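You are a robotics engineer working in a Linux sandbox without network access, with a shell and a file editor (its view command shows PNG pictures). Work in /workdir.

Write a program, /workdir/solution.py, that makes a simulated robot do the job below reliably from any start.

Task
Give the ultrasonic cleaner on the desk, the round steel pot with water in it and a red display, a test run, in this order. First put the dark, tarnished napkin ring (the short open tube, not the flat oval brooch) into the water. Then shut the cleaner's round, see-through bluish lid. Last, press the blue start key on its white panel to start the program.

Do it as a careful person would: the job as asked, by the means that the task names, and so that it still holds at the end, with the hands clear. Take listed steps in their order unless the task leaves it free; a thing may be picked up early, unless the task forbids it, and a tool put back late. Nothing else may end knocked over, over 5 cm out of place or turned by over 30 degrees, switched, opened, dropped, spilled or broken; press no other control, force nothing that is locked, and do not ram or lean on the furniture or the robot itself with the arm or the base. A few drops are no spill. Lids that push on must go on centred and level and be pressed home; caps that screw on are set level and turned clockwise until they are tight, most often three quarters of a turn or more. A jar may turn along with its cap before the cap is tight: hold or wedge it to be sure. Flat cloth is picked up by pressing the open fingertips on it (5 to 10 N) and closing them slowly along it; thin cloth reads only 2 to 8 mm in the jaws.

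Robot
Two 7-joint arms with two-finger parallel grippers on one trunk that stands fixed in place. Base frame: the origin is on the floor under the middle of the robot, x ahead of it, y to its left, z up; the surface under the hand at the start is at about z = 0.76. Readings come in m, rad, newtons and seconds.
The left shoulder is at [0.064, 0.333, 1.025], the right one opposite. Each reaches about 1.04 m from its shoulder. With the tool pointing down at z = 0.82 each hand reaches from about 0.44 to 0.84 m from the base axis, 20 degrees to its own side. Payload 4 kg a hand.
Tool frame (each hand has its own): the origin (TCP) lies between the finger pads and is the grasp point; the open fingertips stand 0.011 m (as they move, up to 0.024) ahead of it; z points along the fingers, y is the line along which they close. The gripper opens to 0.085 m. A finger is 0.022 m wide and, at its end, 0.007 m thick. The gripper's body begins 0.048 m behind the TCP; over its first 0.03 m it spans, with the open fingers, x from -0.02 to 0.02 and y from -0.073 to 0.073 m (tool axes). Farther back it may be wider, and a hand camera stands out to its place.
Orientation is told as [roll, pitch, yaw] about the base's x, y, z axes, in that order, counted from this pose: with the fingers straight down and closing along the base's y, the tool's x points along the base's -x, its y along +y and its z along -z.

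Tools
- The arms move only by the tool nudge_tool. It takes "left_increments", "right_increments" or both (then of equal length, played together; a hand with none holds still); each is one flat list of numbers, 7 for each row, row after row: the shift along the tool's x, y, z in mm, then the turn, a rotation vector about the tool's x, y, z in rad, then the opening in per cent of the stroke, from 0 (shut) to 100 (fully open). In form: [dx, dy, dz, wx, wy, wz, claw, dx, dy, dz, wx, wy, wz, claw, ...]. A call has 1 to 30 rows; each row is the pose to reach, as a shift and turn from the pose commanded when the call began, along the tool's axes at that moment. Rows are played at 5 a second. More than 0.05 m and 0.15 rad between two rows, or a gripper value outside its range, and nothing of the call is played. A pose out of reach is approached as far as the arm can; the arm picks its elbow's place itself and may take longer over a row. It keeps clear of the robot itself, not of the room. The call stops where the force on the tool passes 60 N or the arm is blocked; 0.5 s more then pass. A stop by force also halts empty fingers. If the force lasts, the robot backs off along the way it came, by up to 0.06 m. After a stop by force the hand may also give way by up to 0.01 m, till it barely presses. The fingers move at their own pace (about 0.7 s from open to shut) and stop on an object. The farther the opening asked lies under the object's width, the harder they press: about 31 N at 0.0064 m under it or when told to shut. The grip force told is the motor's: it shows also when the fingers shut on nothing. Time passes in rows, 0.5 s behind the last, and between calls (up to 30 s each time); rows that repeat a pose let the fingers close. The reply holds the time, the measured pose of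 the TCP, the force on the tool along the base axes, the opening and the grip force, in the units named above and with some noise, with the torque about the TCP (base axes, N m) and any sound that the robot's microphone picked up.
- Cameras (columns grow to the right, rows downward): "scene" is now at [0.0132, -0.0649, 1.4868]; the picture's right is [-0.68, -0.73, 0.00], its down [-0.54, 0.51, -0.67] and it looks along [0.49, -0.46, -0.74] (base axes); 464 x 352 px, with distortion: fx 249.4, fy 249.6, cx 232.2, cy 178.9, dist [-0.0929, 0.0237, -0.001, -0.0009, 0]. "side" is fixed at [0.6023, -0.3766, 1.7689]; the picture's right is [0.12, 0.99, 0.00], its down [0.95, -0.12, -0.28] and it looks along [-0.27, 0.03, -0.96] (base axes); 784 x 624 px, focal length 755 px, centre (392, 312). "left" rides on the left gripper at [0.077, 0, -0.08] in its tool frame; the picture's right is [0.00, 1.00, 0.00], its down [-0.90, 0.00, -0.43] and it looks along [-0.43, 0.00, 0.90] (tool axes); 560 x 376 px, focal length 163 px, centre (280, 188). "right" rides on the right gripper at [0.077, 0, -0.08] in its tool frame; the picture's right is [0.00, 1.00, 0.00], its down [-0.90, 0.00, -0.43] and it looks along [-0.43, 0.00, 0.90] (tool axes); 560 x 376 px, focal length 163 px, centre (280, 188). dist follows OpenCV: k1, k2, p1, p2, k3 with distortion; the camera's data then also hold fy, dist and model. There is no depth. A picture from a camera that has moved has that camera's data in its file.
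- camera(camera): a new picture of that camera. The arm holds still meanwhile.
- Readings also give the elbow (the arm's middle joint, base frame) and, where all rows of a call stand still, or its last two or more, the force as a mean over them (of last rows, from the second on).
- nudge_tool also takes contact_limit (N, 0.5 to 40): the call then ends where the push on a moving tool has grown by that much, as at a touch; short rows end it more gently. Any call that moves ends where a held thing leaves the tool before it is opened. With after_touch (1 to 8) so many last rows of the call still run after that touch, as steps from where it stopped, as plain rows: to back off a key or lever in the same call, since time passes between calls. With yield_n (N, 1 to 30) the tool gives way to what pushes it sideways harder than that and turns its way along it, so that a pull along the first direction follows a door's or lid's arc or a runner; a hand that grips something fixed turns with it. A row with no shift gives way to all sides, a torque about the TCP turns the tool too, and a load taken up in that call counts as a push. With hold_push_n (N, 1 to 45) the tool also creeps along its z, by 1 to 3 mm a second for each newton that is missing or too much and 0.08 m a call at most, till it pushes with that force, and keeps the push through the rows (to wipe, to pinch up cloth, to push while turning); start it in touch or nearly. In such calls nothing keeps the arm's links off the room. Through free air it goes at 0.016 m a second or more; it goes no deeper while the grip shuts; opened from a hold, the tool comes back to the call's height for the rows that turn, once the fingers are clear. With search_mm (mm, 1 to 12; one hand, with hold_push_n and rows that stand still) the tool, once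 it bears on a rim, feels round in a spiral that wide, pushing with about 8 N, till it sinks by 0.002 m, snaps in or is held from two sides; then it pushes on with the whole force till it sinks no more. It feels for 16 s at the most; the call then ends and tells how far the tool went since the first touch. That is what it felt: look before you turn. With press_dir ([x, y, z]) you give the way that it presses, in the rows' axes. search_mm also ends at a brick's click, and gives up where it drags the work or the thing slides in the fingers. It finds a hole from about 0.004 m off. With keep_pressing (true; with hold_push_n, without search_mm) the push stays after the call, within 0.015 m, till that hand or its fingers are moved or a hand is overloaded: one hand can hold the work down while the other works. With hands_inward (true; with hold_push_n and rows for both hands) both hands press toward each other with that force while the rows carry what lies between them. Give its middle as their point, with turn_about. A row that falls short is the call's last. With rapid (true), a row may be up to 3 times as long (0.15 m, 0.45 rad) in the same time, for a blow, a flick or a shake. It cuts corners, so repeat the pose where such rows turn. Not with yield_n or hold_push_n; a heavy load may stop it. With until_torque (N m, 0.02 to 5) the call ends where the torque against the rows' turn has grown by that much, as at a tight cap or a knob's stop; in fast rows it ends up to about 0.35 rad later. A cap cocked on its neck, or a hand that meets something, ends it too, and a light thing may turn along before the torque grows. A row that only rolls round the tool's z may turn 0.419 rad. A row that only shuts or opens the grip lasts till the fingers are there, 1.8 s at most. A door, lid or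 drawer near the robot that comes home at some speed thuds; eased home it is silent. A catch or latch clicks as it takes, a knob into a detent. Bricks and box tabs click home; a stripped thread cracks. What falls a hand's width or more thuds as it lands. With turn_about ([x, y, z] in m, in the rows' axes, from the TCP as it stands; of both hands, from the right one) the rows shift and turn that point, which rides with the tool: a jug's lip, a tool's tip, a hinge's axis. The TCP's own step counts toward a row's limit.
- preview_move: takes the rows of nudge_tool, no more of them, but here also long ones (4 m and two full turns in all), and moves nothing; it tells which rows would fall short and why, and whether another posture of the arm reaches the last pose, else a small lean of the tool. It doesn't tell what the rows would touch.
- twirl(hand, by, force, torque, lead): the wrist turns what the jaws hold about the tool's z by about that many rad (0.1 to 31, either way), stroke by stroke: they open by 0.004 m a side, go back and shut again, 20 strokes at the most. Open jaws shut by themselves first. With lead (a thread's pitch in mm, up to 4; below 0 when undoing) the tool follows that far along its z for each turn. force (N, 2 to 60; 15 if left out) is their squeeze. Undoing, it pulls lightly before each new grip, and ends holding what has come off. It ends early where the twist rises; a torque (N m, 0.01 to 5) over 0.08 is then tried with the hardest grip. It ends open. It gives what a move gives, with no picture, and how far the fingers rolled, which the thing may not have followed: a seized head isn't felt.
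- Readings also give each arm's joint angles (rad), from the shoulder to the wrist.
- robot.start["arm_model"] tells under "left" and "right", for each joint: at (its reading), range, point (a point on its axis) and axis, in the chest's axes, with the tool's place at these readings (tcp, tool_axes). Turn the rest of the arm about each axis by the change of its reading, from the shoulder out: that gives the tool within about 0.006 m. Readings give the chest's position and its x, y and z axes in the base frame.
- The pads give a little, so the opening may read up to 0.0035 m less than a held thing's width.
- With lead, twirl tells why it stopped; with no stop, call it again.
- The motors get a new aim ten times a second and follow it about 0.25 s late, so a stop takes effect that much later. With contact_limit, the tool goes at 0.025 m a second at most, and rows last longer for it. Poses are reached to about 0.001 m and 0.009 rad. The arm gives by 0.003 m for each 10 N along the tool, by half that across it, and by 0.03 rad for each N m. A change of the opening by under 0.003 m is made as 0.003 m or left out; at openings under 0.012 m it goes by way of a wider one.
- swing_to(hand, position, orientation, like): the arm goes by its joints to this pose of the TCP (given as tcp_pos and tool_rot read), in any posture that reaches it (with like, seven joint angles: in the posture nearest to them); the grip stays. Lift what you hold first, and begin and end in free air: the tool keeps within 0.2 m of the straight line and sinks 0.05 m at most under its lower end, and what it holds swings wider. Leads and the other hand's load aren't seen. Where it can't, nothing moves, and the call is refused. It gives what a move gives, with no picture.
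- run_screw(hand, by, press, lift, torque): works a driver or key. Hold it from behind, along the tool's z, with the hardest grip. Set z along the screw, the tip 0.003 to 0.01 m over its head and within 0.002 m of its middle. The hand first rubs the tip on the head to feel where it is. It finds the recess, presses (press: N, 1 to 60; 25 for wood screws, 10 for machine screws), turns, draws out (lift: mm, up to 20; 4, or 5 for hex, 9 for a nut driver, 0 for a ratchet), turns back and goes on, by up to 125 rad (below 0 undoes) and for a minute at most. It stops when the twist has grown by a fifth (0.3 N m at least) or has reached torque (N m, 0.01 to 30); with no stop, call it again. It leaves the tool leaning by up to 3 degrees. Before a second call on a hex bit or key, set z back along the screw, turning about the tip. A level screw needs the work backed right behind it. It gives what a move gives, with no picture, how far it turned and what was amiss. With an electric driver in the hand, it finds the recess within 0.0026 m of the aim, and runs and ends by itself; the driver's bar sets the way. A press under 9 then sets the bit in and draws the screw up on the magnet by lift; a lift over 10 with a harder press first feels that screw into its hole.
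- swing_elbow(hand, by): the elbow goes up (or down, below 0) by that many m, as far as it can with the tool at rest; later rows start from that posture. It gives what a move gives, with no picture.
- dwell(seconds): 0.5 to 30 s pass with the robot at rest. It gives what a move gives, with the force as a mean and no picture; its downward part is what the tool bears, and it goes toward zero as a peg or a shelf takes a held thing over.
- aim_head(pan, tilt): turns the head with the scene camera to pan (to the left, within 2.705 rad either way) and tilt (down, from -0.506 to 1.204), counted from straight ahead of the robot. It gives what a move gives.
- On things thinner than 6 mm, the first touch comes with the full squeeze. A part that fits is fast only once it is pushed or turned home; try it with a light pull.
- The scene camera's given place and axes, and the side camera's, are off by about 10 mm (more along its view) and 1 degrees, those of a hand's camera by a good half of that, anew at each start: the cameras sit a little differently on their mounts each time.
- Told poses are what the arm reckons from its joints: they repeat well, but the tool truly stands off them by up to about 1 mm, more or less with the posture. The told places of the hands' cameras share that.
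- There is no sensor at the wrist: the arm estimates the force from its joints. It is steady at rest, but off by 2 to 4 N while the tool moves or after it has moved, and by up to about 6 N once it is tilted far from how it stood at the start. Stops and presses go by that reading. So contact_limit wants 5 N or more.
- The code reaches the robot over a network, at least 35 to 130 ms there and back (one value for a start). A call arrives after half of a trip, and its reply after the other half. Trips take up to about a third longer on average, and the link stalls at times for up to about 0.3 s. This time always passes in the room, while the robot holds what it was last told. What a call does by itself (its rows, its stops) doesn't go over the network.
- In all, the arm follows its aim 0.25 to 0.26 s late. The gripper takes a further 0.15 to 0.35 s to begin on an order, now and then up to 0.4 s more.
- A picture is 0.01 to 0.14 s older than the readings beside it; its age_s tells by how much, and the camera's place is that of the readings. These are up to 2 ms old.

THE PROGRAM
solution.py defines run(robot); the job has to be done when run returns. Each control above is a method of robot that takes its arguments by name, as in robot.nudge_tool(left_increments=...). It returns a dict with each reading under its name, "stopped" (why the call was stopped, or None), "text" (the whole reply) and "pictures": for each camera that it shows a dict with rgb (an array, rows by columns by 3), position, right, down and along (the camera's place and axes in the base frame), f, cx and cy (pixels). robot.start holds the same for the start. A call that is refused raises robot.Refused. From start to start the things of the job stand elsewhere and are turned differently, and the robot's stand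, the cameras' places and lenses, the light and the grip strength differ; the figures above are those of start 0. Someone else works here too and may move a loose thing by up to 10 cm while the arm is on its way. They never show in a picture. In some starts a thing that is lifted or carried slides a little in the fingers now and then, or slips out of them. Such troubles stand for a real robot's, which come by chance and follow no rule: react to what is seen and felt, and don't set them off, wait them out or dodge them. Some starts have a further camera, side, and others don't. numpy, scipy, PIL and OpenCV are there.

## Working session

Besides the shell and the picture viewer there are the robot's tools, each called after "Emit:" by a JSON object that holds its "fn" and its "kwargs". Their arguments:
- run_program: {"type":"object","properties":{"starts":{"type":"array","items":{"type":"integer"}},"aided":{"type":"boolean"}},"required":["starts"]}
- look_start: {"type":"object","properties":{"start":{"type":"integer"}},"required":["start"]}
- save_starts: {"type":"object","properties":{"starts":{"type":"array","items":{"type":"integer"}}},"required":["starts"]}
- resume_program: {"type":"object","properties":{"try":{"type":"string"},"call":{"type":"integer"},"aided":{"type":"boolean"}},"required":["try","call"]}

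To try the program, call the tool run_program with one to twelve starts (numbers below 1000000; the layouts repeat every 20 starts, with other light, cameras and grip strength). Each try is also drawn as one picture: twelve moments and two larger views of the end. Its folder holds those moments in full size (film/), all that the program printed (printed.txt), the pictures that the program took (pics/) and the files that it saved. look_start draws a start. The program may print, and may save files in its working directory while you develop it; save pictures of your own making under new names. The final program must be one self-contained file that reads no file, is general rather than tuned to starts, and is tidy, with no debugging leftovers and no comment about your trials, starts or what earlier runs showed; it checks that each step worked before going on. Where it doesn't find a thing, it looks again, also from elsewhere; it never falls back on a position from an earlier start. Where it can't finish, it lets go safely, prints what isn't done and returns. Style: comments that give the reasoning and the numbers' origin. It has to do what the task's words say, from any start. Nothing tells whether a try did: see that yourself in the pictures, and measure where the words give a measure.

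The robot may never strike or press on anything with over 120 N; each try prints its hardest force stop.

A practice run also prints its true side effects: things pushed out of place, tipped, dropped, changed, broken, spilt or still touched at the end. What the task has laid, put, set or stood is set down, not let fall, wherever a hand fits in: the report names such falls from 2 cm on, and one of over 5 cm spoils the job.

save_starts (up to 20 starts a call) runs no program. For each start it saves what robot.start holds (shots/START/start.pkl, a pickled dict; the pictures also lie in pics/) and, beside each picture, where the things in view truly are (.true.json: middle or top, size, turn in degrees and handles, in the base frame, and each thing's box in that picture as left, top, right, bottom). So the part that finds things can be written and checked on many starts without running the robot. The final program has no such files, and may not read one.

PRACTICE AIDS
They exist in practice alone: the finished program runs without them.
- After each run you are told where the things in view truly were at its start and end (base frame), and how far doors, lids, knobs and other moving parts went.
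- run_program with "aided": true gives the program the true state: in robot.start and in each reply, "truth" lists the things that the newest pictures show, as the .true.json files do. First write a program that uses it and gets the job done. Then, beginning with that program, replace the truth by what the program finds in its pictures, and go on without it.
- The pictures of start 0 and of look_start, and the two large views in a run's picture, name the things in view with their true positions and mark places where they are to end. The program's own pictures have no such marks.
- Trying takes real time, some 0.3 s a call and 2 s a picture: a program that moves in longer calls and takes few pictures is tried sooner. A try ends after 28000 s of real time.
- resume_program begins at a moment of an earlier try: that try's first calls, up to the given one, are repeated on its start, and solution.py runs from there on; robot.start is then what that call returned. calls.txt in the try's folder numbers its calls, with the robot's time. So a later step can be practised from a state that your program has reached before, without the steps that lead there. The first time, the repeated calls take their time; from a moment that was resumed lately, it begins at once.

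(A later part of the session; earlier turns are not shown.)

```bash
cd /workdir && cat solution.py | sed -n 1,520p
```

```text
"""Test run of the ultrasonic cleaner: ring into the water, lid shut, start key pressed.

Everything is found with the hand cameras, as they alone come close enough and are always
there. Known shapes are fitted to their pictures, and each camera's mount is worked out anew
from pictures taken in several poses. Lengths are in m, angles in rad, places in the base frame.
"""
import itertools

import cv2
import numpy as np
from scipy.optimize import least_squares
from scipy.spatial.transform import Rotation

UP = np.array([0.0, 0.0, 1.0])
DESK = 0.76                 # the work surface, from the robot's description

# The cleaner, measured on the appliance. Places are (front, side, height): from the pot's
# axis toward the panel, along the panel toward the key's end, and over the desk.
RIM_IN, RIM_OUT, RIM_TOP = 0.058, 0.062, 0.125
TANK_FLOOR = 0.065
PANEL, PANEL_HALF = np.array([0.078, 0.0, 0.060]), np.array([0.016, 0.058])
KEY, KEY_HALF, KEY_HEIGHT = np.array([0.078, 0.032, 0.066]), np.array([0.010, 0.018]), 0.004
LAMP = np.array([0.094, 0.033, 0.034])
HINGE = np.array([-0.066, 0.0, 0.128])
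LID_MIDDLE, LID_RADIUS = 0.066, 0.064   # the first from the hinge
LID_OPEN = np.radians(105)              # its stop
KNOB_OUT, KNOB_OFF = 0.1066, 0.028      # the knob's head: from the hinge, and off the lid
KNOB_WIDTH = 0.018
BACK_ROOM = 0.19            # it stands with its back to the wall; its plug is this far behind

# The napkin ring and the bottle, measured likewise.
RING_IN, RING_OUT, RING_HEIGHT = 0.0185, 0.022, 0.025
BOTTLE_RADIUS, BOTTLE_TOP = 0.026, 0.128
CAP_RADIUS, CAP_HEIGHT = 0.0155, 0.009

# The robot, from its description and its arm model.
STROKE = 0.085
UPPER_ARM, FOREARM = 0.4208, 0.3144
HAND_LENGTH = 0.3095        # from the wrist's bend to the TCP
ARM_REACH = 0.715           # shoulder to wrist: 0.735 when straight, less a margin for the elbow
WRIST_BEND = 1.98           # that joint stops at 2.04
TWIST_RANGE = 2.7           # the last joint stops at 3.05
FINGER_HALF = 0.011
TRAVEL = DESK + 0.31        # a TCP this high takes the whole hand over the open lid (0.26)


class Unfinished(Exception):
    """A step could not be done; the text says why."""


# ---------------------------------------------------------------- geometry

def turn(vector):
    return Rotation.from_rotvec(vector).as_matrix()


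def heading(angle):
    return np.array([np.cos(angle), np.sin(angle), 0.0])


def bearing(vector):
    return np.arctan2(vector[1], vector[0])


def wrap(angle):
    return (angle + np.pi) % (2 * np.pi) - np.pi


def at_height(point, z):
    return np.array([point[0], point[1], z])


def unit(vectors):
    return vectors / np.linalg.norm(vectors, axis=-1, keepdims=True)


def square_to(axis):
    """Two unit vectors square to the axis and to each other."""
    one = unit(np.cross(axis, np.eye(3)[np.argmin(abs(axis))]))
    return np.array([one, unit(np.cross(axis, one))])


def circle(axis, count):
    angles = np.arange(count) * 2 * np.pi / count
    return np.column_stack([np.cos(angles), np.sin(angles)]) @ square_to(axis)


def tube(middle, axis, radius, length):
    return np.concatenate([middle + radius * circle(axis, 24) + end * length / 2 * axis for end in (1, -1)])


def tool_axes(camera_side, lean):
    """Fingers down, the camera toward the given bearing; then the fingers are swung
    toward the level vector `lean` by its length."""
    return turn(np.cross(lean, UP)) @ turn(camera_side * UP) @ np.diag([1.0, -1.0, -1.0])


def side_and_lean(axes):
    """The reverse of tool_axes."""
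    level = at_height(axes[:, 2], 0.0)
    lean = level / max(np.linalg.norm(level), 1e-9) * np.arccos(np.clip(-axes[2, 2], -1, 1))
    return bearing(turn(np.cross(UP, lean)) @ axes[:, 0]), lean


def wrist_of(pos, axes):
    return pos - HAND_LENGTH * axes[:, 2]


def tip_ahead(opening):
    """The fingers swing on 0.0575 m links, so their tips run from 0.011 to 0.024 ahead of the TCP."""
    return np.sqrt(0.0575 ** 2 - (opening / 2 - 0.0055) ** 2) - 0.033


class Cleaner:
    """Where the cleaner stands, which way its panel faces, and how far its lid is open."""

    def __init__(self, x, y, facing, lid=LID_OPEN):
        self.pose, self.lid = np.array([x, y, facing]), lid
        self.foot, self.axes = np.array([x, y, DESK]), turn(facing * UP)
        self.front, self.side = self.axes[:, 0], self.axes[:, 1]

    def place(self, local):
        return self.foot + np.asarray(local) @ self.axes.T

    def local(self, points):
        return (points - self.foot) @ self.axes


class Ring:
    """The napkin ring's middle, and its axis, counted toward its upper end."""

    def __init__(self, middle, axis):
        self.middle, self.axis = middle, unit(axis if axis[2] >= 0 else -axis)
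        self.foot = middle - RING_HEIGHT / 2 * self.axis
        self.lying = self.axis[2] < 0.6


def lid_axes(angle):
    """In the cleaner's axes: from the hinge along the lid, along the hinge, and out of the lid's top."""
    return turn([0.0, -angle, 0.0])


# ---------------------------------------------------------------- the arms

class Arm:
    """One arm, moved by poses in the base frame, with its camera."""

    TOLD_ZERO = np.diag([-1.0, 1.0, -1.0])      # the tool's axes when tool_rot reads zero

    def __init__(self, robot, hand):
        self.robot, self.hand = robot, hand
        self.sign = 1 if hand == "left" else -1
        self.shoulder = np.array([0.06, 0.33 * self.sign, 1.025])
        self.mount = np.zeros(6)    # the camera's true shift and turn from its told pose
        self.calibrated = False
        self.views = []
        self.aimed_opening = STROKE
        self.note(robot.start)

    def note(self, reply):
        self.pos = np.array(reply[self.hand + "_tcp_pos"])
        told = Rotation.from_euler("xyz", reply[self.hand + "_tool_rot"])
        self.axes = told.as_matrix() @ self.TOLD_ZERO
        self.opening = reply[self.hand + "_gripper_width"]
        return reply

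    def outward(self, pos):
        return bearing(pos - self.shoulder)

    def twist(self, pos, axes):
        """The camera's bearing from 'away from the shoulder': about what the last joint reads."""
        return wrap(side_and_lean(axes)[0] - self.outward(pos))

    def stretch(self, pos, axes):
        return np.linalg.norm(wrist_of(pos, axes) - self.shoulder)

    def elbow_room(self, pos, axes):
        """By how much the wrist stays out of the space over the shoulder, where the arm folds up."""
        return np.linalg.norm((wrist_of(pos, axes) - self.shoulder)[:2]) - 0.25

    def reaches(self, pos, axes):
        return self.stretch(pos, axes) < ARM_REACH and self.upright(pos, axes)[5] < WRIST_BEND

    def within_reach(self, pos, axes):
        """The axes, leant away from the shoulder as little as it takes to reach pos."""
        step = turn(0.01 * np.cross(heading(self.outward(pos)), UP))
        while not self.reaches(pos, axes) and axes[2, 2] < -0.3:
            axes = step @ axes
        return axes

    def posed(self, pos, twist, lean=(0.0, 0.0, 0.0)):
        return self.within_reach(pos, tool_axes(self.outward(pos) + twist, np.asarray(lean)))

    def line(self, start, end, step=0.03, turn_step=0.1):
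        """Poses along a straight line. The twist is run through as a number, so that the
        wrist never takes the short way round into its stop."""
        (p0, a0), (p1, a1) = start, end
        t0, t1 = self.twist(p0, a0), self.twist(p1, a1)
        l0, l1 = side_and_lean(a0)[1], side_and_lean(a1)[1]
        swing = abs(t1 - t0) + abs(wrap(self.outward(p1) - self.outward(p0))) + np.linalg.norm(l1 - l0)
        count = int(np.ceil(max(np.linalg.norm(p1 - p0) / step, swing / turn_step, 1)))
        poses = []
        for t in np.arange(1, count + 1) / count:
            pos = p0 + t * (p1 - p0)
            poses.append((pos, self.posed(pos, t0 + t * (t1 - t0), l0 + t * (l1 - l0))))
        return poses

    def play(self, poses, **options):
        """Runs through the poses, 30 rows to a call, up to the first stop; gives the last reply."""
        claw = 100 * self.aimed_opening / STROKE
        for first in range(0, len(poses), 30):
            rows = []
            for pos, axes in poses[first:first + 30]:
                rows += [*(1000 * (pos - self.pos) @ self.axes),
                         *Rotation.from_matrix(self.axes.T @ axes).as_rotvec(), claw]
            increments = {self.hand + "_increments": [float(value) for value in rows]}
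            reply = self.note(self.robot.nudge_tool(**increments, **options))
            if reply["stopped"]:
                break
        return reply

    def go(self, pos, axes=None, step=0.03, **options):
        end = pos, self.axes if axes is None else axes
        return self.play(self.line((self.pos, self.axes), end, step), **options)

    def grip(self, opening):
        self.aimed_opening = opening
        claw = float(100 * opening / STROKE)
        self.note(self.robot.nudge_tool(**{self.hand + "_increments": [0.0] * 6 + [claw]}))

    def holding(self):
        return self.aimed_opening == 0 and self.opening > 0.003     # empty jaws shut to zero

    def upright(self, pos, axes):
        """The joint angles for this pose with the elbow straight over the line from shoulder to wrist."""
        wrist = wrist_of(pos, axes) - self.shoulder
        span = min(np.linalg.norm(wrist), UPPER_ARM + FOREARM)
        bend = np.arccos(np.clip((span ** 2 - UPPER_ARM ** 2 - FOREARM ** 2) / (2 * UPPER_ARM * FOREARM), -1, 1))
        tilt = (np.arctan2(np.hypot(*wrist[:2]), wrist[2])
                - np.arctan2(FOREARM * np.sin(bend), UPPER_ARM + FOREARM * np.cos(bend)))
        forearm = turn(bearing(wrist) * UP) @ turn([0.0, tilt + bend, 0.0])
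        roll, nod, spin = Rotation.from_matrix(forearm.T @ axes @ turn(np.pi * UP)).as_euler("ZYZ")
        if abs(roll) > 2.2:     # bend the wrist the other way rather than spin the forearm round
            roll, nod, spin = wrap(roll + np.pi), -nod, wrap(spin + np.pi)
        return np.array([-self.sign * bearing(wrist), tilt, 0.0, bend, self.sign * roll, nod, self.sign * spin])

    def swing(self, pos, axes):
        """A move by the joints, into the elbow-up posture."""
        told = Rotation.from_matrix(axes @ self.TOLD_ZERO).as_euler("xyz")
        try:
            return self.note(self.robot.swing_to(hand=self.hand, position=pos.tolist(), orientation=told.tolist(),
                                                 like=self.upright(pos, axes).tolist()))
        except self.robot.Refused:
            return self.go(pos, axes)

    def cross(self, pos, axes, hop=0.25):
        """Through free air; tells whether it got there. Over a long run of rows the elbow would
        wander out toward the wall, so it goes by the joints, in hops that keep near the line."""
        for pose in self.line((self.pos, self.axes), (pos, axes), hop, 8 * hop):
            if self.swing(*pose)["stopped"]:
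                return False
        return np.linalg.norm(self.pos - pos) < 0.01

    def rise(self, z=TRAVEL):
        if self.pos[2] < z - 0.005:
            self.go(at_height(self.pos, z))

    def travel(self, pos, axes):
        """Up, then across over everything on the desk."""
        self.rise()
        return self.cross(pos, axes)

    def over(self, pos, axes):
        """To travel height straight above this pose."""
        above = at_height(pos, max(TRAVEL, pos[2]))
        return self.travel(above, self.within_reach(above, axes))

    def perch(self, way, twist=0.0, lean=0.15):
        """High up with the upper arm upright, `way` outward from straight ahead of its shoulder."""
        ahead = heading(self.sign * way)
        pos = at_height(self.shoulder + (0.3 + HAND_LENGTH * np.sin(lean)) * ahead, DESK + 0.39)
        return self.travel(pos, tool_axes(twist, lean * ahead))

    def aimed(self, target, standpoint, twist):
        """The pose at travel height, over the standpoint or as far toward it as the arm reaches,
        that shows the target in the middle of the rows that the fingers leave free."""
        for back in np.arange(0.0, 0.6, 0.01):
            pos = at_height(standpoint, TRAVEL) - back * heading(self.outward(standpoint))
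            camera_side = self.outward(pos) + twist
            sight = target - 0.05 * heading(camera_side) - pos
            axes = tool_axes(camera_side, np.arctan2(np.hypot(*sight[:2]), -sight[2]) * heading(bearing(sight)))
            if self.reaches(pos, axes):
                break
        return pos, axes

    def look(self):
        self.views.append(View(self.robot.camera(camera=self.hand)["pictures"][self.hand], self))
        return self.views[-1]

# ---------------------------------------------------------------- seeing

LIGHT, BLUE, OLIVE = range(3)
LEVEL = np.eye(3)[:2]
PALM_ROW = 265              # the knuckles and the palm fill the picture from about this row down


class View:
    """A hand camera's picture. It is read in logarithms, so that differences between two
    places depend neither on the brightness nor on the colour cast."""

    def __init__(self, picture, arm):
        self.arm, self.focal = arm, picture["f"]
        self.middle = np.array([picture["cx"], picture["cy"]]) - 0.5
        self.told_place = np.array(picture["position"])
        told_axes = np.column_stack([picture[name] for name in ("right", "down", "along")])
        self.told_axes = Rotation.from_matrix(told_axes).as_matrix()
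        self.before = next((old for old in arm.views if np.linalg.norm(old.told_place - self.told_place) < 0.03
                            and np.linalg.norm(old.told_axes - self.told_axes) < 0.2), None)
        # The 10 keeps the grain of dark parts from counting as colour.
        r, g, b = np.log(cv2.GaussianBlur(picture["rgb"].astype(np.float32), (0, 0), 0.6) + 10).transpose(2, 0, 1)
        self.tones = np.dstack([(r + g + b) / 3, b - r, 2 * g - r - b])
        self.tones[PALM_ROW:] = np.nan
        margin = 0.006 if arm.calibrated else 0.012
        for *ball, radius in hand_balls(arm.opening)[:FINGER_BALLS]:
            centre = arm.pos + arm.axes @ ball
            depth = (centre - self.told_place) @ picture["along"]
            if depth > 0.05:
                cv2.circle(self.tones, tuple(int(value) for value in self.pixels(centre)),
                           int(self.focal * (radius + margin) / depth), (np.nan,) * 3, -1)

    @property
    def eye(self):
        return self.told_place + self.told_axes @ self.arm.mount[:3]

    def pixels(self, points):
        seen = (points - self.eye) @ (self.told_axes @ turn(self.arm.mount[3:]))
        return seen[..., :2] / np.maximum(seen[..., 2:], 1e-6) * self.focal + self.middle

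    def sample(self, points):
        """The tones at a rows-by-columns array of points; NaN where they are not in view."""
        pixels = np.clip(self.pixels(points), -10, 1e4).astype(np.float32)
        return cv2.remap(self.tones, pixels, None, cv2.INTER_LINEAR, borderValue=(np.nan,) * 3)

    def steps(self, inner, outer, shifts):
        """For each shift, by how much the tones at the inner points exceed those at the outer ones."""
        return self.sample(shifts[:, None] + inner) - self.sample(shifts[:, None] + outer)

    def silhouette(self, corners, count=32):
        """Points round the outline that a convex thing shows from here, and the way out at each."""
        middle = corners.mean(axis=0)
        sight, rays = middle - self.eye, corners - self.eye
        plane = square_to(sight)
        flat = rays @ plane.T * (sight @ sight / (rays @ sight))[:, None]
        hull = cv2.convexHull(flat.astype(np.float32), clockwise=False)[:, 0]
        sides = np.roll(hull, -1, axis=0) - hull
        ends = np.cumsum(np.linalg.norm(sides, axis=1))
        along = (np.arange(count) + 0.5) / count * ends[-1]
        which = np.searchsorted(ends, along)
        ways = unit(sides[which])
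        points = hull[which] + sides[which] - ways * (ends[which] - along)[:, None]
        return middle + points @ plane, (ways[:, ::-1] * [1, -1]) @ plane


def level_grid(middle, half, pitch):
    ticks = np.arange(-half, half + pitch / 2, pitch)
    x, y = np.meshgrid(ticks, ticks)
    return middle + np.dstack([x, y, np.zeros_like(x)])


def vote(steps, full, least=0.6):
    """How clearly, from -1 to 1, the steps along the last axis rise. None counts for much more
    than one of size `full`, so a glint cannot lead. Those out of view are left out, or count as
    zero once less than the share `least` is in view."""
    count = np.isfinite(steps).sum(axis=-1)
    return np.nansum(np.tanh(steps / full), axis=-1) / np.maximum(count, least * steps.shape[-1])


def climb(score, start, step):
    """Moves to the best of the neighbouring guesses until none is better."""
    moves = np.array(list(itertools.product((0, -1, 1), repeat=len(start)))) * step
    best = np.array(start, dtype=float)
    for _ in range(12):
        scores = score(best + moves)
        best += moves[scores.argmax()]
        if scores.argmax() == 0:
            break
    return best, scores.max()


def blue_spots(view, z, count):
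    """Places at this height that are bluer than what is round them, the size of the key or the cap."""
    grid = level_grid(at_height(view.eye, z), 0.6, 0.004)
    blue = view.sample(grid)[..., BLUE]
    known = np.nan_to_num(blue)
    spot = (cv2.GaussianBlur(known, (0, 0), 1.5) - cv2.GaussianBlur(known, (0, 0), 5)) * np.isfinite(blue)
    peaks = (spot == cv2.dilate(spot, np.ones((7, 7)))) & (spot > 0)
    return grid[peaks][np.argsort(-spot[peaks])[:count]]


def box_outline(middle, half):
    """Points round a level rectangle, and the way out of it at each."""
    along = np.linspace(-0.7, 0.7, 5)
    ways = np.repeat([heading(side * np.pi / 2) for side in range(4)], len(along), axis=0)
    return middle + (ways + np.cross(UP, ways) * np.tile(along, 4)[:, None]) * [*half, 0.0], ways


def round_outline(middle, axis, radius):
    ways = circle(axis, 36)
    return middle + radius * ways, ways


def lid_outline(angle):
    along, _, off = lid_axes(angle).T
    return round_outline(HINGE + LID_MIDDLE * along, off, LID_RADIUS)


def outline_score(views, poses, outline, tone, gap):
    """For each pose (x, y, facing): how clearly the tone is higher just inside the outline than outside."""
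    points, ways = outline
    axes = Rotation.from_rotvec(poses[:, 2:] * UP).as_matrix().transpose(0, 2, 1)
    feet = np.column_stack([poses[:, :2], np.full(len(poses), DESK)])
    inner, outer = (points - gap * ways) @ axes, (points + gap * ways) @ axes
    return vote(np.hstack([view.steps(inner, outer, feet)[..., tone] for view in views]), 0.6, 0.4)


def spot_cleaner(views):
    """The cleaner, wherever it is, and how well it fits: each blue spot is tried as its key, facing
    every way. Key, lid and steel are bluer than what is round them, and the panel is lighter."""
    def score(shown, poses, lid):
        outlines = [(box_outline(KEY, KEY_HALF), BLUE), (box_outline(PANEL, PANEL_HALF), LIGHT),
                    (round_outline(RIM_TOP * UP, UP, RIM_OUT), BLUE), (lid_outline(lid), BLUE)]
        return np.mean([outline_score(shown, poses, *outline, 0.007) for outline in outlines], axis=0)

    facings = np.radians(np.arange(0, 360, 6))
    key_from_axis = Rotation.from_rotvec(facings[:, None] * UP).apply(KEY)[:, :2]
    guesses = []
    for view, lid in itertools.product(views, (LID_OPEN, 0.0)):
        for spot in blue_spots(view, DESK + KEY[2], 10):
            poses = np.column_stack([spot[:2] - key_from_axis, facings])
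            scores = score([view], poses, lid)
            guesses.append((scores.max(), poses[scores.argmax()], lid))
    best = None, 0.0
    for _, pose, lid in sorted(guesses, key=lambda guess: -guess[0])[:8]:
        for step in (0.004, 0.001):
            pose, fit = climb(lambda poses: score(views, poses, lid), pose, step * np.array([1, 1, 10]))
        if fit > best[1]:
            best = Cleaner(*pose, lid), fit
    return best


def spot_lid(views, cleaner):
    """The cleaner with its lid at the angle where the blue disc is seen best. That tells the angle
    to about 6 degrees, so the two stops stand for the angles next to them."""
    angles = np.radians([0, *range(12, 94, 3), np.degrees(LID_OPEN)])
    scores = [outline_score(views, cleaner.pose[None], lid_outline(angle), BLUE, 0.006)[0] for angle in angles]
    return Cleaner(*cleaner.pose, angles[np.argmax(scores)])


def spot_bottle(views):
    """The bottle, by its round blue cap, or None."""
    cap = round_outline((BOTTLE_TOP - CAP_HEIGHT / 2) * UP, UP, CAP_RADIUS)

    def score(places):
        return outline_score(views, np.column_stack([places, np.zeros(len(places))]), cap, BLUE, 0.008)

    fits = [climb(score, spot[:2], 0.002) for view in views for spot in blue_spots(view, DESK + BOTTLE_TOP, 4)]
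    place, fit = max(fits, key=lambda entry: entry[1], default=(None, 0.0))
    return at_height(place, DESK) if fit > 0.55 else None


def landmarks(cleaner, bottle):
    """The corners of the parts that show clearly from all sides."""
    along, _, off = (cleaner.axes @ lid_axes(cleaner.lid)).T
    box = np.array(list(itertools.product((-1, 1), (-1, 1), (-1, 0))))
    marks = {"key": cleaner.place(KEY + box * [*KEY_HALF, KEY_HEIGHT]),
             "lid": tube(cleaner.place(HINGE) + LID_MIDDLE * along, off, LID_RADIUS, 0.004),
             "rim": tube(cleaner.place(RIM_TOP * UP), UP, RIM_OUT, 0.0)}
    if bottle is not None:
        marks["cap"] = tube(bottle + (BOTTLE_TOP - CAP_HEIGHT / 2) * UP, UP, CAP_RADIUS, CAP_HEIGHT)
    return marks


def sighting(view, name, corners, gaps):
    """The pixel at which a landmark's middle truly shows, or None. The gaps are in pixels."""
    middle = corners.mean(axis=0)
    if not np.isfinite(view.sample(middle[None, None])).all() and name != "rim":
        return None
    plane, shift = square_to(middle - view.eye), np.zeros(2)
    for gap in np.array(gaps) * np.linalg.norm(middle - view.eye) / view.focal:
        if name == "rim":       # a bright line; the others are blue shapes
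            points, ways = round_outline(middle, UP, (RIM_IN + RIM_OUT) / 2)
            reach = (2 * gap + 0.002) * ways
            inner, outer, tone = np.vstack([points, points]), np.vstack([points - reach, points + reach]), LIGHT
        else:
            points, ways = view.silhouette(corners)
            inner, outer, tone = points - gap * ways, points + gap * ways, BLUE
        for step in (gap / 2, gap / 8):
            shift, fit = climb(lambda shifts: vote(view.steps(inner, outer, shifts @ plane)[..., tone], 0.6, 0.8),
                               shift, step)
    return view.pixels(middle + shift @ plane) if fit > 0.2 else None


def fit_cleaner(views, cleaner, bottle):
    """The cleaner and the bottle fitted to their landmarks' sightings, and how many sightings agree.
    A camera's mount, told some 5 mm and half a degree off, is fitted along the first time: only
    with the true one do the sightings from all sides meet."""
    arm = views[0].arm
    start = np.concatenate([arm.mount, cleaner.pose, np.zeros(2) if bottle is None else bottle[:2]])
    mount_leeway = np.repeat([0.005, 0.008], 3) * (0.01 if arm.calibrated else 1.0)
    leeway = np.concatenate([mount_leeway, [0.02, 0.02, 0.1, 0.02, 0.02]])

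    def things(values):
        arm.mount = values[:6]
        return Cleaner(*values[6:9], cleaner.lid), None if bottle is None else at_height(values[9:], DESK)

    def misses(values):
        """In pixels; a sighting is good to about 0.3 of one, which sets the weight of the start."""
        middles = {name: corners.mean(axis=0) for name, corners in landmarks(*things(values)).items()}
        return np.concatenate([0.3 * (values - start) / leeway]
                              + [view.pixels(middles[name]) - pixel for view, name, pixel in seen])
```

```bash
cd /workdir && cat solution.py | sed -n 520,860p
```

```text
                              + [view.pixels(middles[name]) - pixel for view, name, pixel in seen])

    values = start
    for gaps in ((3.0, 1.5), (2.0, 1.0), (1.0,)):
        seen = [(view, name, sighting(view, name, corners, gaps))
                for name, corners in landmarks(*things(values)).items() for view in views]
        seen = [entry for entry in seen if entry[2] is not None]
        values = least_squares(misses, values, loss="cauchy", f_scale=gaps[-1] / 2, x_scale=leeway).x
    off = np.linalg.norm(misses(values)[len(start):].reshape(-1, 2), axis=1)
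    return *things(values), sum(miss < 2.0 for miss, (_, name, _) in zip(off, seen) if name != "cap")


# A standing ring scores 0.55 or more, a lying one 0.4, and bare desk about 0.2.
GOOD_FIT, FAIR_FIT = 0.45, 0.33


def ring_score(views, ring, gap, shifts):
    """How well the ring fits, shifted by each of the shifts. Its outline is more olive than wood
    and yellower than anything grey or green; its end is lighter than its bore."""
    total = weight = 0.0
    ways = circle(ring.axis, 24)
    for view in views:
        points, outward = view.silhouette(tube(ring.middle, ring.axis, RING_OUT, RING_HEIGHT))
        edge = view.steps(points - 0.002 * outward, points + gap * outward, shifts)
        facing = ring.axis @ unit(view.eye - ring.middle)
        end = ring.middle + np.sign(facing) * RING_HEIGHT / 2 * ring.axis
        bore = view.steps(end + (RING_IN + RING_OUT) / 2 * ways, end + (RING_IN - gap) * ways, shifts)
        total = total + vote(np.maximum(edge[..., OLIVE], -edge[..., BLUE]), 0.25)
        total = total + abs(facing) * vote(bore[..., LIGHT], 0.5)
        weight += 1 + abs(facing)
    return total / weight


def move_ring(views, ring, ways=LEVEL, hinges=()):
    """The ring shifted along these ways and turned about these hinges to where it fits best, and how well."""
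    def shifted(hinge):
        axis = turn(step / RING_HEIGHT * 2 * hinge) @ ring.axis
        shift, fit = climb(lambda shifts: ring_score(views, Ring(ring.middle, axis), gap, shifts @ ways),
                           np.zeros(len(ways)), step)
        return Ring(ring.middle + shift @ ways, axis), fit

    turns = [np.zeros(3)] + [sense * hinge for hinge in hinges for sense in (-1, 1)]
    for gap in (0.005, 0.002):
        for step in (gap / 2, gap / 6):
            for _ in range(8):
                tries = [shifted(hinge) for hinge in turns]
                ring, fit = max(tries, key=lambda entry: entry[1])
                if ring is tries[0][0]:
                    break
    return ring, fit


def fit_ring(views, guesses, eye):
    """The ring as seen from several sides, and how well it fits. The guesses, made from `eye`, have
    it standing or lying level. A free pose is taken only where it fits clearly better, as when the
    ring has come down on something; the lifts tried run up to the panel's height."""
    def best(fits):
        return max(fits, key=lambda entry: entry[1])

    def lifted(guess, lift):
        sight = eye - guess.middle
        return Ring(guess.middle + lift / sight[2] * sight, guess.axis)

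    ring, fit = best(move_ring(views, guess, LEVEL, [UP] if guess.lying else []) for guess in guesses)
    free, _ = best(move_ring(views, lifted(guess, lift)) for guess in guesses for lift in (0.0, 0.015, 0.03, 0.06))
    free, free_fit = move_ring(views, free, np.eye(3), square_to(free.axis))
    lowest = tube(free.middle, free.axis, RING_OUT, RING_HEIGHT)[:, 2].min()
    return (free, free_fit) if free_fit > fit + 0.08 and lowest > DESK - 0.005 else (ring, fit)


def desk_tones(view, middle, span):
    return np.nanmedian(view.sample(level_grid(at_height(middle, DESK), span, 0.005)), axis=(0, 1))


def is_tarnished(views, ring):
    """Whether what is there is dark and of one colour. Its lightness over the desk's and its spread
    of blue add up to about 0.3 at most for the ring, and to 0.6 or more for light or coloured things."""
    shares = np.array([0.3, 0.5, 0.7, 0.9])[:, None, None]
    sums = []
    for view in views:
        outline, _ = view.silhouette(tube(ring.middle, ring.axis, RING_OUT, RING_HEIGHT))
        tones = view.sample(ring.middle + shares * (outline - ring.middle))
        if np.isfinite(tones).any():
            low, median, high = np.nanpercentile(tones, (10, 50, 90), axis=(0, 1))
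            sums.append(median[LIGHT] - desk_tones(view, ring.middle, 0.15)[LIGHT] + high[BLUE] - low[BLUE])
    return np.median(sums) < 0.5


def is_new(view, ring):
    """Whether the colour at the ring differs from that in the first picture from the same pose,
    however the two are shifted within 6 mm. Grain and shadows make up to 0.14, the ring 0.2 to 0.4."""
    if view.before is None:
        return False
    wall = tube(ring.middle, ring.axis, RING_IN, RING_HEIGHT / 2)[None]
    shifts = level_grid(np.zeros(3), 0.006, 0.002).reshape(-1, 1, 3)
    change = np.nan_to_num(view.sample(wall) - view.before.sample(wall + shifts))
    return np.median(np.linalg.norm(change[..., [BLUE, OLIVE]], axis=-1), axis=1).min() > 0.16


def spot_rings(view, cleaner):
    """The two likeliest places of the ring, on the desk or in the pot, each as its likely poses.
    On its side it shows no bore and is like many small things, so it counts only where it is new."""
    shifts = level_grid(np.zeros(3), 0.04, 0.004).reshape(-1, 3)
    tiles = [*level_grid(np.array([0.16, -0.16, 0.0]), 0.4, 0.08).reshape(-1, 3), TANK_FLOOR * UP]
    poses = [(RING_HEIGHT / 2, UP)]
    if view.before is not None:
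        poses += [(RING_OUT, heading(way)) for way in np.arange(6) * np.pi / 6]
    found = []
    for tile, (height, axis) in itertools.product(cleaner.place(tiles), poses):
        if cleaner.local(tile)[0] > -BACK_ROOM and np.isfinite(view.sample(tile + shifts[None])).any():
            scores = ring_score([view], Ring(tile + height * UP, axis), 0.005, shifts)
            ring = Ring(tile + height * UP + shifts[scores.argmax()], axis)
            if scores.max() > FAIR_FIT and is_new(view, ring):
                found.append((scores.max() + 1, ring))      # ahead of all that was there before
            elif scores.max() > GOOD_FIT and not ring.lying:
                found.append((scores.max(), ring))
    places = []
    for _, ring in sorted(found, key=lambda entry: -entry[0]):
        same = [place for place in places if np.linalg.norm(place[0].middle - ring.middle) < 2 * RING_OUT]
        if same:
            same[0].append(ring)
        else:
            places.append([ring])
    return [place[:4] for place in places[:2]]


def ring_in_water(views, cleaner):
    """How clearly the ring shows in the pot: under the water it is a thin line, darker and
    browner than the steel on both sides of it."""
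    ways = circle(UP, 24)
    shifts = level_grid(cleaner.place((TANK_FLOOR + RING_HEIGHT) * UP), RIM_IN - RING_OUT, 0.0015).reshape(-1, 3)
    shifts = shifts[np.linalg.norm(cleaner.local(shifts)[:, :2], axis=1) < RIM_IN - RING_OUT]
    line = (RING_IN + RING_OUT) / 2
    scores = []
    for view in views:
        dips = [view.steps((line + side) * ways, line * ways, shifts) @ [1.0, 1.0, 0.0] for side in (-0.006, 0.006)]
        scores.append(vote(np.minimum(*dips), 0.12, 0.8))
    return np.max(scores)


def lamp_glow(view, cleaner):
    """How much lighter the lamp is than the panel round it; it is a dark dot while it is off."""
    patch = level_grid(np.zeros(3), 0.009, 0.001)[..., [2, 0, 1]]
    light = view.sample(cleaner.place(LAMP + patch))[..., LIGHT]
    return light.max() + light.min() - 2 * np.median(light)


def clutter(view, middle, span):
    """A cost from 0 to 2 for a patch of the desk: how unlike the desk within `span` of `middle` it looks."""
    desk = desk_tones(view, middle, span)

    def cost(place, half):
        tones = view.sample(level_grid(at_height(place, DESK + 0.005), half, 0.004))
        return 2 * np.mean(np.nan_to_num(np.tanh(np.linalg.norm(tones - desk, axis=-1)), nan=0.5))

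    return cost

# ---------------------------------------------------------------- keeping clear

FINGER_BALLS = 28


def hand_balls(opening):
    """The hand as balls (x, y, z, radius) in the tool's axes. The fingers' balls come first."""
    half, tip, part = opening / 2, tip_ahead(opening), opening / STROKE
    knuckle = np.array([half + 0.024, tip - 0.051])
    crank = np.array([0.056 + 0.007 * part, -0.064 - 0.023 * part])
    balls = []
    for x, y in itertools.product((-1, 1), repeat=2):
        balls += [(0.007 * x, (half + 0.004) * y, tip - back, 0.004) for back in (0.004, 0.018, 0.032)]
        for t in (0.0, 0.33, 0.67, 1.0):
            wide, along = knuckle + t * (crank - knuckle)
            balls.append((0.009 * x, wide * y, along, 0.008))
    balls += [(0.0, 0.02 * y, -0.066, 0.021) for y in (-1, 0, 1)]                       # palm
    balls += [(0.0, 0.0, z, 0.04) for z in (-0.11, -0.13)]                              # flange
    balls += [(0.0, 0.0, z, 0.048) for z in (-0.17, -0.21, -0.26, -0.31)]               # wrist
    balls += [(0.082, 0.0, -0.09, 0.032)]                                               # camera
    balls += [(0.052, 0.025 * y, -0.165, 0.027) for y in (-1, 1)]                       # wrist's bulge
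    return np.array(balls)


def outside(*excess):
    """Distance from a solid, given by how far a point lies beyond each of its bounds."""
    excess = np.array(excess)
    return np.linalg.norm(np.maximum(excess, 0), axis=0) + np.minimum(excess.max(axis=0), 0)


def clearance(poses, opening, cleaner, bottle, tips=True):
    """The least gap between the hand in these poses and the cleaner, the bottle and the wall."""
    balls = hand_balls(opening)
    if not tips:
        balls = balls[balls[:, 2] < 0]
    points = np.concatenate([pos + balls[:, :3] @ axes.T for pos, axes in poses])
    local = cleaner.local(points)
    front, side, height = local.T
    radius = np.hypot(front, side)
    along, across, off = ((local - HINGE) @ lid_axes(cleaner.lid)).T
    gaps = [outside(radius - RIM_OUT, RIM_IN - radius, height - RIM_TOP),
            outside(*(abs(local - PANEL)[:, :2] - PANEL_HALF).T, height - KEY[2]),
            outside(np.hypot(along - LID_MIDDLE, across) - LID_RADIUS, abs(off) - 0.004),
            outside(np.hypot(along - KNOB_OUT, across) - KNOB_WIDTH / 2, -off, off - KNOB_OFF - 0.005),
            front + BACK_ROOM]
    if bottle is not None:
        gaps.append(outside(np.linalg.norm((points - bottle)[:, :2], axis=1) - BOTTLE_RADIUS, height - BOTTLE_TOP))
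    return (np.min(gaps, axis=0) - np.tile(balls[:, 3], len(poses))).min()


def shaft(arm, pos, axes):
    """Poses on the way straight up from this one."""
    places = [pos + rise * UP for rise in (0.0, 0.015, 0.03, 0.05, 0.075, 0.1, 0.13, 0.16, 0.2)]
    return [(place, arm.within_reach(place, axes)) for place in places]


def lean_of(axes):
    return np.arccos(np.clip(-axes[2, 2], -1, 1))


def cheapest(arm, options, opening, cleaner, bottle, purpose, tips=True):
    """Of the options (cost, pos, axes), the best pose once the room on the way down to it is counted
    in: the first 5 mm, which cover the errors of sight, weigh most, and more than 20 mm is no gain."""
    rated = []
    for cost, pos, axes in options:
        if arm.reaches(pos, axes) and abs(arm.twist(pos, axes)) < TWIST_RANGE:
            room = clearance(shaft(arm, pos, axes), opening, cleaner, bottle, tips)
            if room > 0.001:
                rated.append((cost - 100 * min(room, 0.005) - 80 * min(room, 0.02), pos, axes))
    if not rated:
        raise Unfinished("the hand has no room to " + purpose)
    return min(rated, key=lambda option: option[0])[1:]


# A standing ring is taken by its wall, one finger in its bore: round its outside the knuckles
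# would spread as wide as the pot. The flat inner pad bears on its edges, BORE_TOUCH from the axis.
BORE_TOUCH = np.sqrt(RING_IN ** 2 - FINGER_HALF ** 2)
WALL_MIDDLE = (BORE_TOUCH + RING_OUT) / 2
WALL_OPENING = 0.028        # puts the inner finger in the middle of the bore
RELEASE_OPENING = 0.018     # frees the wall and still fits the pot
TIP_LIFT = 0.008            # fingertips over the ring's foot: a deep grip that spares the desk

# A lying ring is taken by its two ends, with the fingertips 6 mm short of its axis.
ENDS_OPENING = RING_HEIGHT + 0.016
ENDS_AHEAD = tip_ahead(RING_HEIGHT) + 0.006
STAND_ROLL = np.radians(52)     # it tips onto its end from 30 degrees; the knuckles stay 2 cm up

TWISTS = np.radians(np.arange(-120, 121, 15))
LEANS = [np.zeros(3)] + [size * heading(way) for size in (0.2, 0.4) for way in np.arange(8) * np.pi / 4]


def plan_wall_grip(arm, ring, cleaner, bottle, clutter):
    """Most nearly along the ring's axis, and with bare desk under the outer finger."""
    tilt = -np.arccos(min(ring.axis[2], 1.0)) * heading(bearing(ring.axis))
    hold = (RING_HEIGHT - TIP_LIFT) / 2     # leaning fingers cross the wall's middle halfway down their hold
    options = []
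    for twist, lean in itertools.product(TWISTS, LEANS):
        axes = arm.posed(ring.middle + 0.03 * UP, twist, tilt + lean)
        skew, askew = np.arccos(min(-axes[:, 2] @ ring.axis, 1.0)), axes[:, 1] @ ring.axis
        for side in (-1, 1):
            out = side * unit(axes[:, 1] - askew * ring.axis)
            pos = ring.foot + WALL_MIDDLE * out + (TIP_LIFT + hold) * ring.axis - (tip_ahead(0.01) - hold) * axes[:, 2]
            outer_tip = ring.foot + (WALL_MIDDLE + WALL_OPENING / 2 + 0.004) * out
            options.append((2 * skew + 2 * abs(askew) + 0.05 * abs(twist) + clutter(outer_tip, 0.008), pos, axes))
    return cheapest(arm, options, WALL_OPENING, cleaner, bottle, "take the ring")


def plan_ends_grip(arm, ring, cleaner, bottle):
    """With the jaws' line most nearly along the ring's axis."""
    options = []
    for side, lean in itertools.product((-1, 1), LEANS):
        twist = wrap(bearing(ring.axis) + side * np.pi / 2 - arm.outward(ring.middle))
        axes = arm.posed(ring.middle + 0.045 * UP, twist, lean)
        askew = np.linalg.norm(np.cross(axes[:, 1], ring.axis))
        options.append((lean_of(axes) + 3 * askew + 0.05 * abs(twist), ring.middle - ENDS_AHEAD * axes[:, 2], axes))
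    return cheapest(arm, options, ENDS_OPENING, cleaner, bottle, "take the fallen ring")


def plan_stand_up(arm, cleaner, bottle, clutter):
    """The pose that puts a ring, held by its ends, on bare desk before the cleaner, rolled so far
    that it will settle on one end. The wrist keeps off its shoulder and the wall, and stays
    well bent, since near straight the forearm would have to spin round."""
    height = RING_OUT * np.cos(STAND_ROLL) + RING_HEIGHT / 2 * np.sin(STAND_ROLL)
    options = []
    for spot in cleaner.place(level_grid(np.array([0.22, -0.08, height]), 0.075, 0.03).reshape(-1, 3)):
        for off_outward, side in itertools.product(np.radians(np.arange(-90, 91, 30)), (-1, 1)):
            way = arm.outward(spot) + off_outward
            axes = tool_axes(way + side * np.pi / 2, STAND_ROLL * heading(way))
            pos = spot - ENDS_AHEAD * axes[:, 2]
            roll, nod = arm.upright(pos, axes)[4:6]
            if (arm.elbow_room(pos, axes) > 0.05 and cleaner.local(wrist_of(pos, axes))[0] > 0.1
                    and nod > 0.5 and abs(roll) < 1.8):
                turning = abs(arm.twist(pos, axes) - arm.twist(arm.pos, arm.axes))
                bareness = clutter(spot, 0.04) + clutter(spot - 0.06 * heading(way), 0.02)
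                options.append((3 * bareness + 0.5 * abs(off_outward) + 0.1 * turning, pos, axes))
    return cheapest(arm, options, ENDS_OPENING, cleaner, bottle, "stand the ring up")


def plan_set_down(arm, held, cleaner, bottle):
    """The pose that stands the ring near the middle of the tank's floor; `held` is its foot in the tool's axes."""
    floor = cleaner.place([0.0, 0.0, TANK_FLOOR])
    shifts = [np.zeros(3)] + [size * heading(way) for size in (0.008, 0.015) for way in np.arange(12) * np.pi / 6]
    options = []
    for twist, shift in itertools.product(TWISTS, shifts):
        pos = floor + shift + 0.03 * UP
        for _ in range(3):      # the lean that reach asks for moves the TCP, and that the lean
            axes = arm.posed(pos + 0.002 * UP, twist)
            pos = floor + shift - axes @ held + RING_OUT * np.sin(lean_of(axes)) * UP
        turning = abs(twist - arm.twist(arm.pos, arm.axes))
        options.append((10 * np.linalg.norm(shift) + lean_of(axes) + 0.05 * turning, pos, axes))
    return cheapest(arm, options, RELEASE_OPENING, cleaner, bottle, "go into the pot")


def knob_pose(cleaner, angle, slant):
    """The hand on the knob with the lid at this angle. The jaws' line turns with the lid and
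    stays square to the knob, which pivots between the pads, so the hand can stay nearly upright.
    `slant` lays the hand over along the hinge, for reach. The camera is on the panel's side."""
    out, hinge, off = (cleaner.axes @ lid_axes(angle)).T
    inward = np.cos(slant) * out + np.sin(slant) * hinge
    # Fingers 0.1 rad toward the back at first (more would touch the lid's edge), 0.45 at last.
    lift = np.pi / 2 - angle - (0.45 - 0.35 * angle / LID_OPEN)
    z = -np.cos(lift) * inward - np.sin(lift) * off
    x = np.sin(lift) * inward - np.cos(lift) * off
    knob = cleaner.place(HINGE) + KNOB_OUT * out + KNOB_OFF * off
    return knob - 0.014 * z, np.column_stack([x, np.cross(z, x), z])    # pads 0.01 past its middle


def plan_lid(arms, cleaner):
    """The arm and the least slant with which the knob's whole arc is in reach."""
    for slant in sorted(np.radians(np.arange(-54, 55, 3)), key=abs):
        arc = [knob_pose(cleaner, angle, slant) for angle in np.linspace(0, cleaner.lid, 8)]
        for arm in sorted(arms, key=lambda one: one.stretch(*arc[-1])):
            if all(arm.reaches(*pose) and abs(arm.twist(*pose)) < TWIST_RANGE for pose in arc):
                return arm, slant
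    raise Unfinished("the lid's knob is out of reach")


def plan_press(arm, cleaner, bottle):
    """The shut fingers on the key. They lean in from the front, so that the hand clears the pot
    and the camera sees the lamp; the lower edge of their tips does the pressing."""
    spot = cleaner.place(KEY + [0.003, 0.003, 0.0])     # a little off the middle, away from the pot
    options = []
    for swivel, lean, slant in itertools.product((0.0, -0.3, 0.3), (0.4, 0.55), (0.0, -0.2, 0.2, -0.4, 0.4)):
        axes = tool_axes(cleaner.pose[2] + swivel, -lean * cleaner.front + slant * cleaner.side)
```

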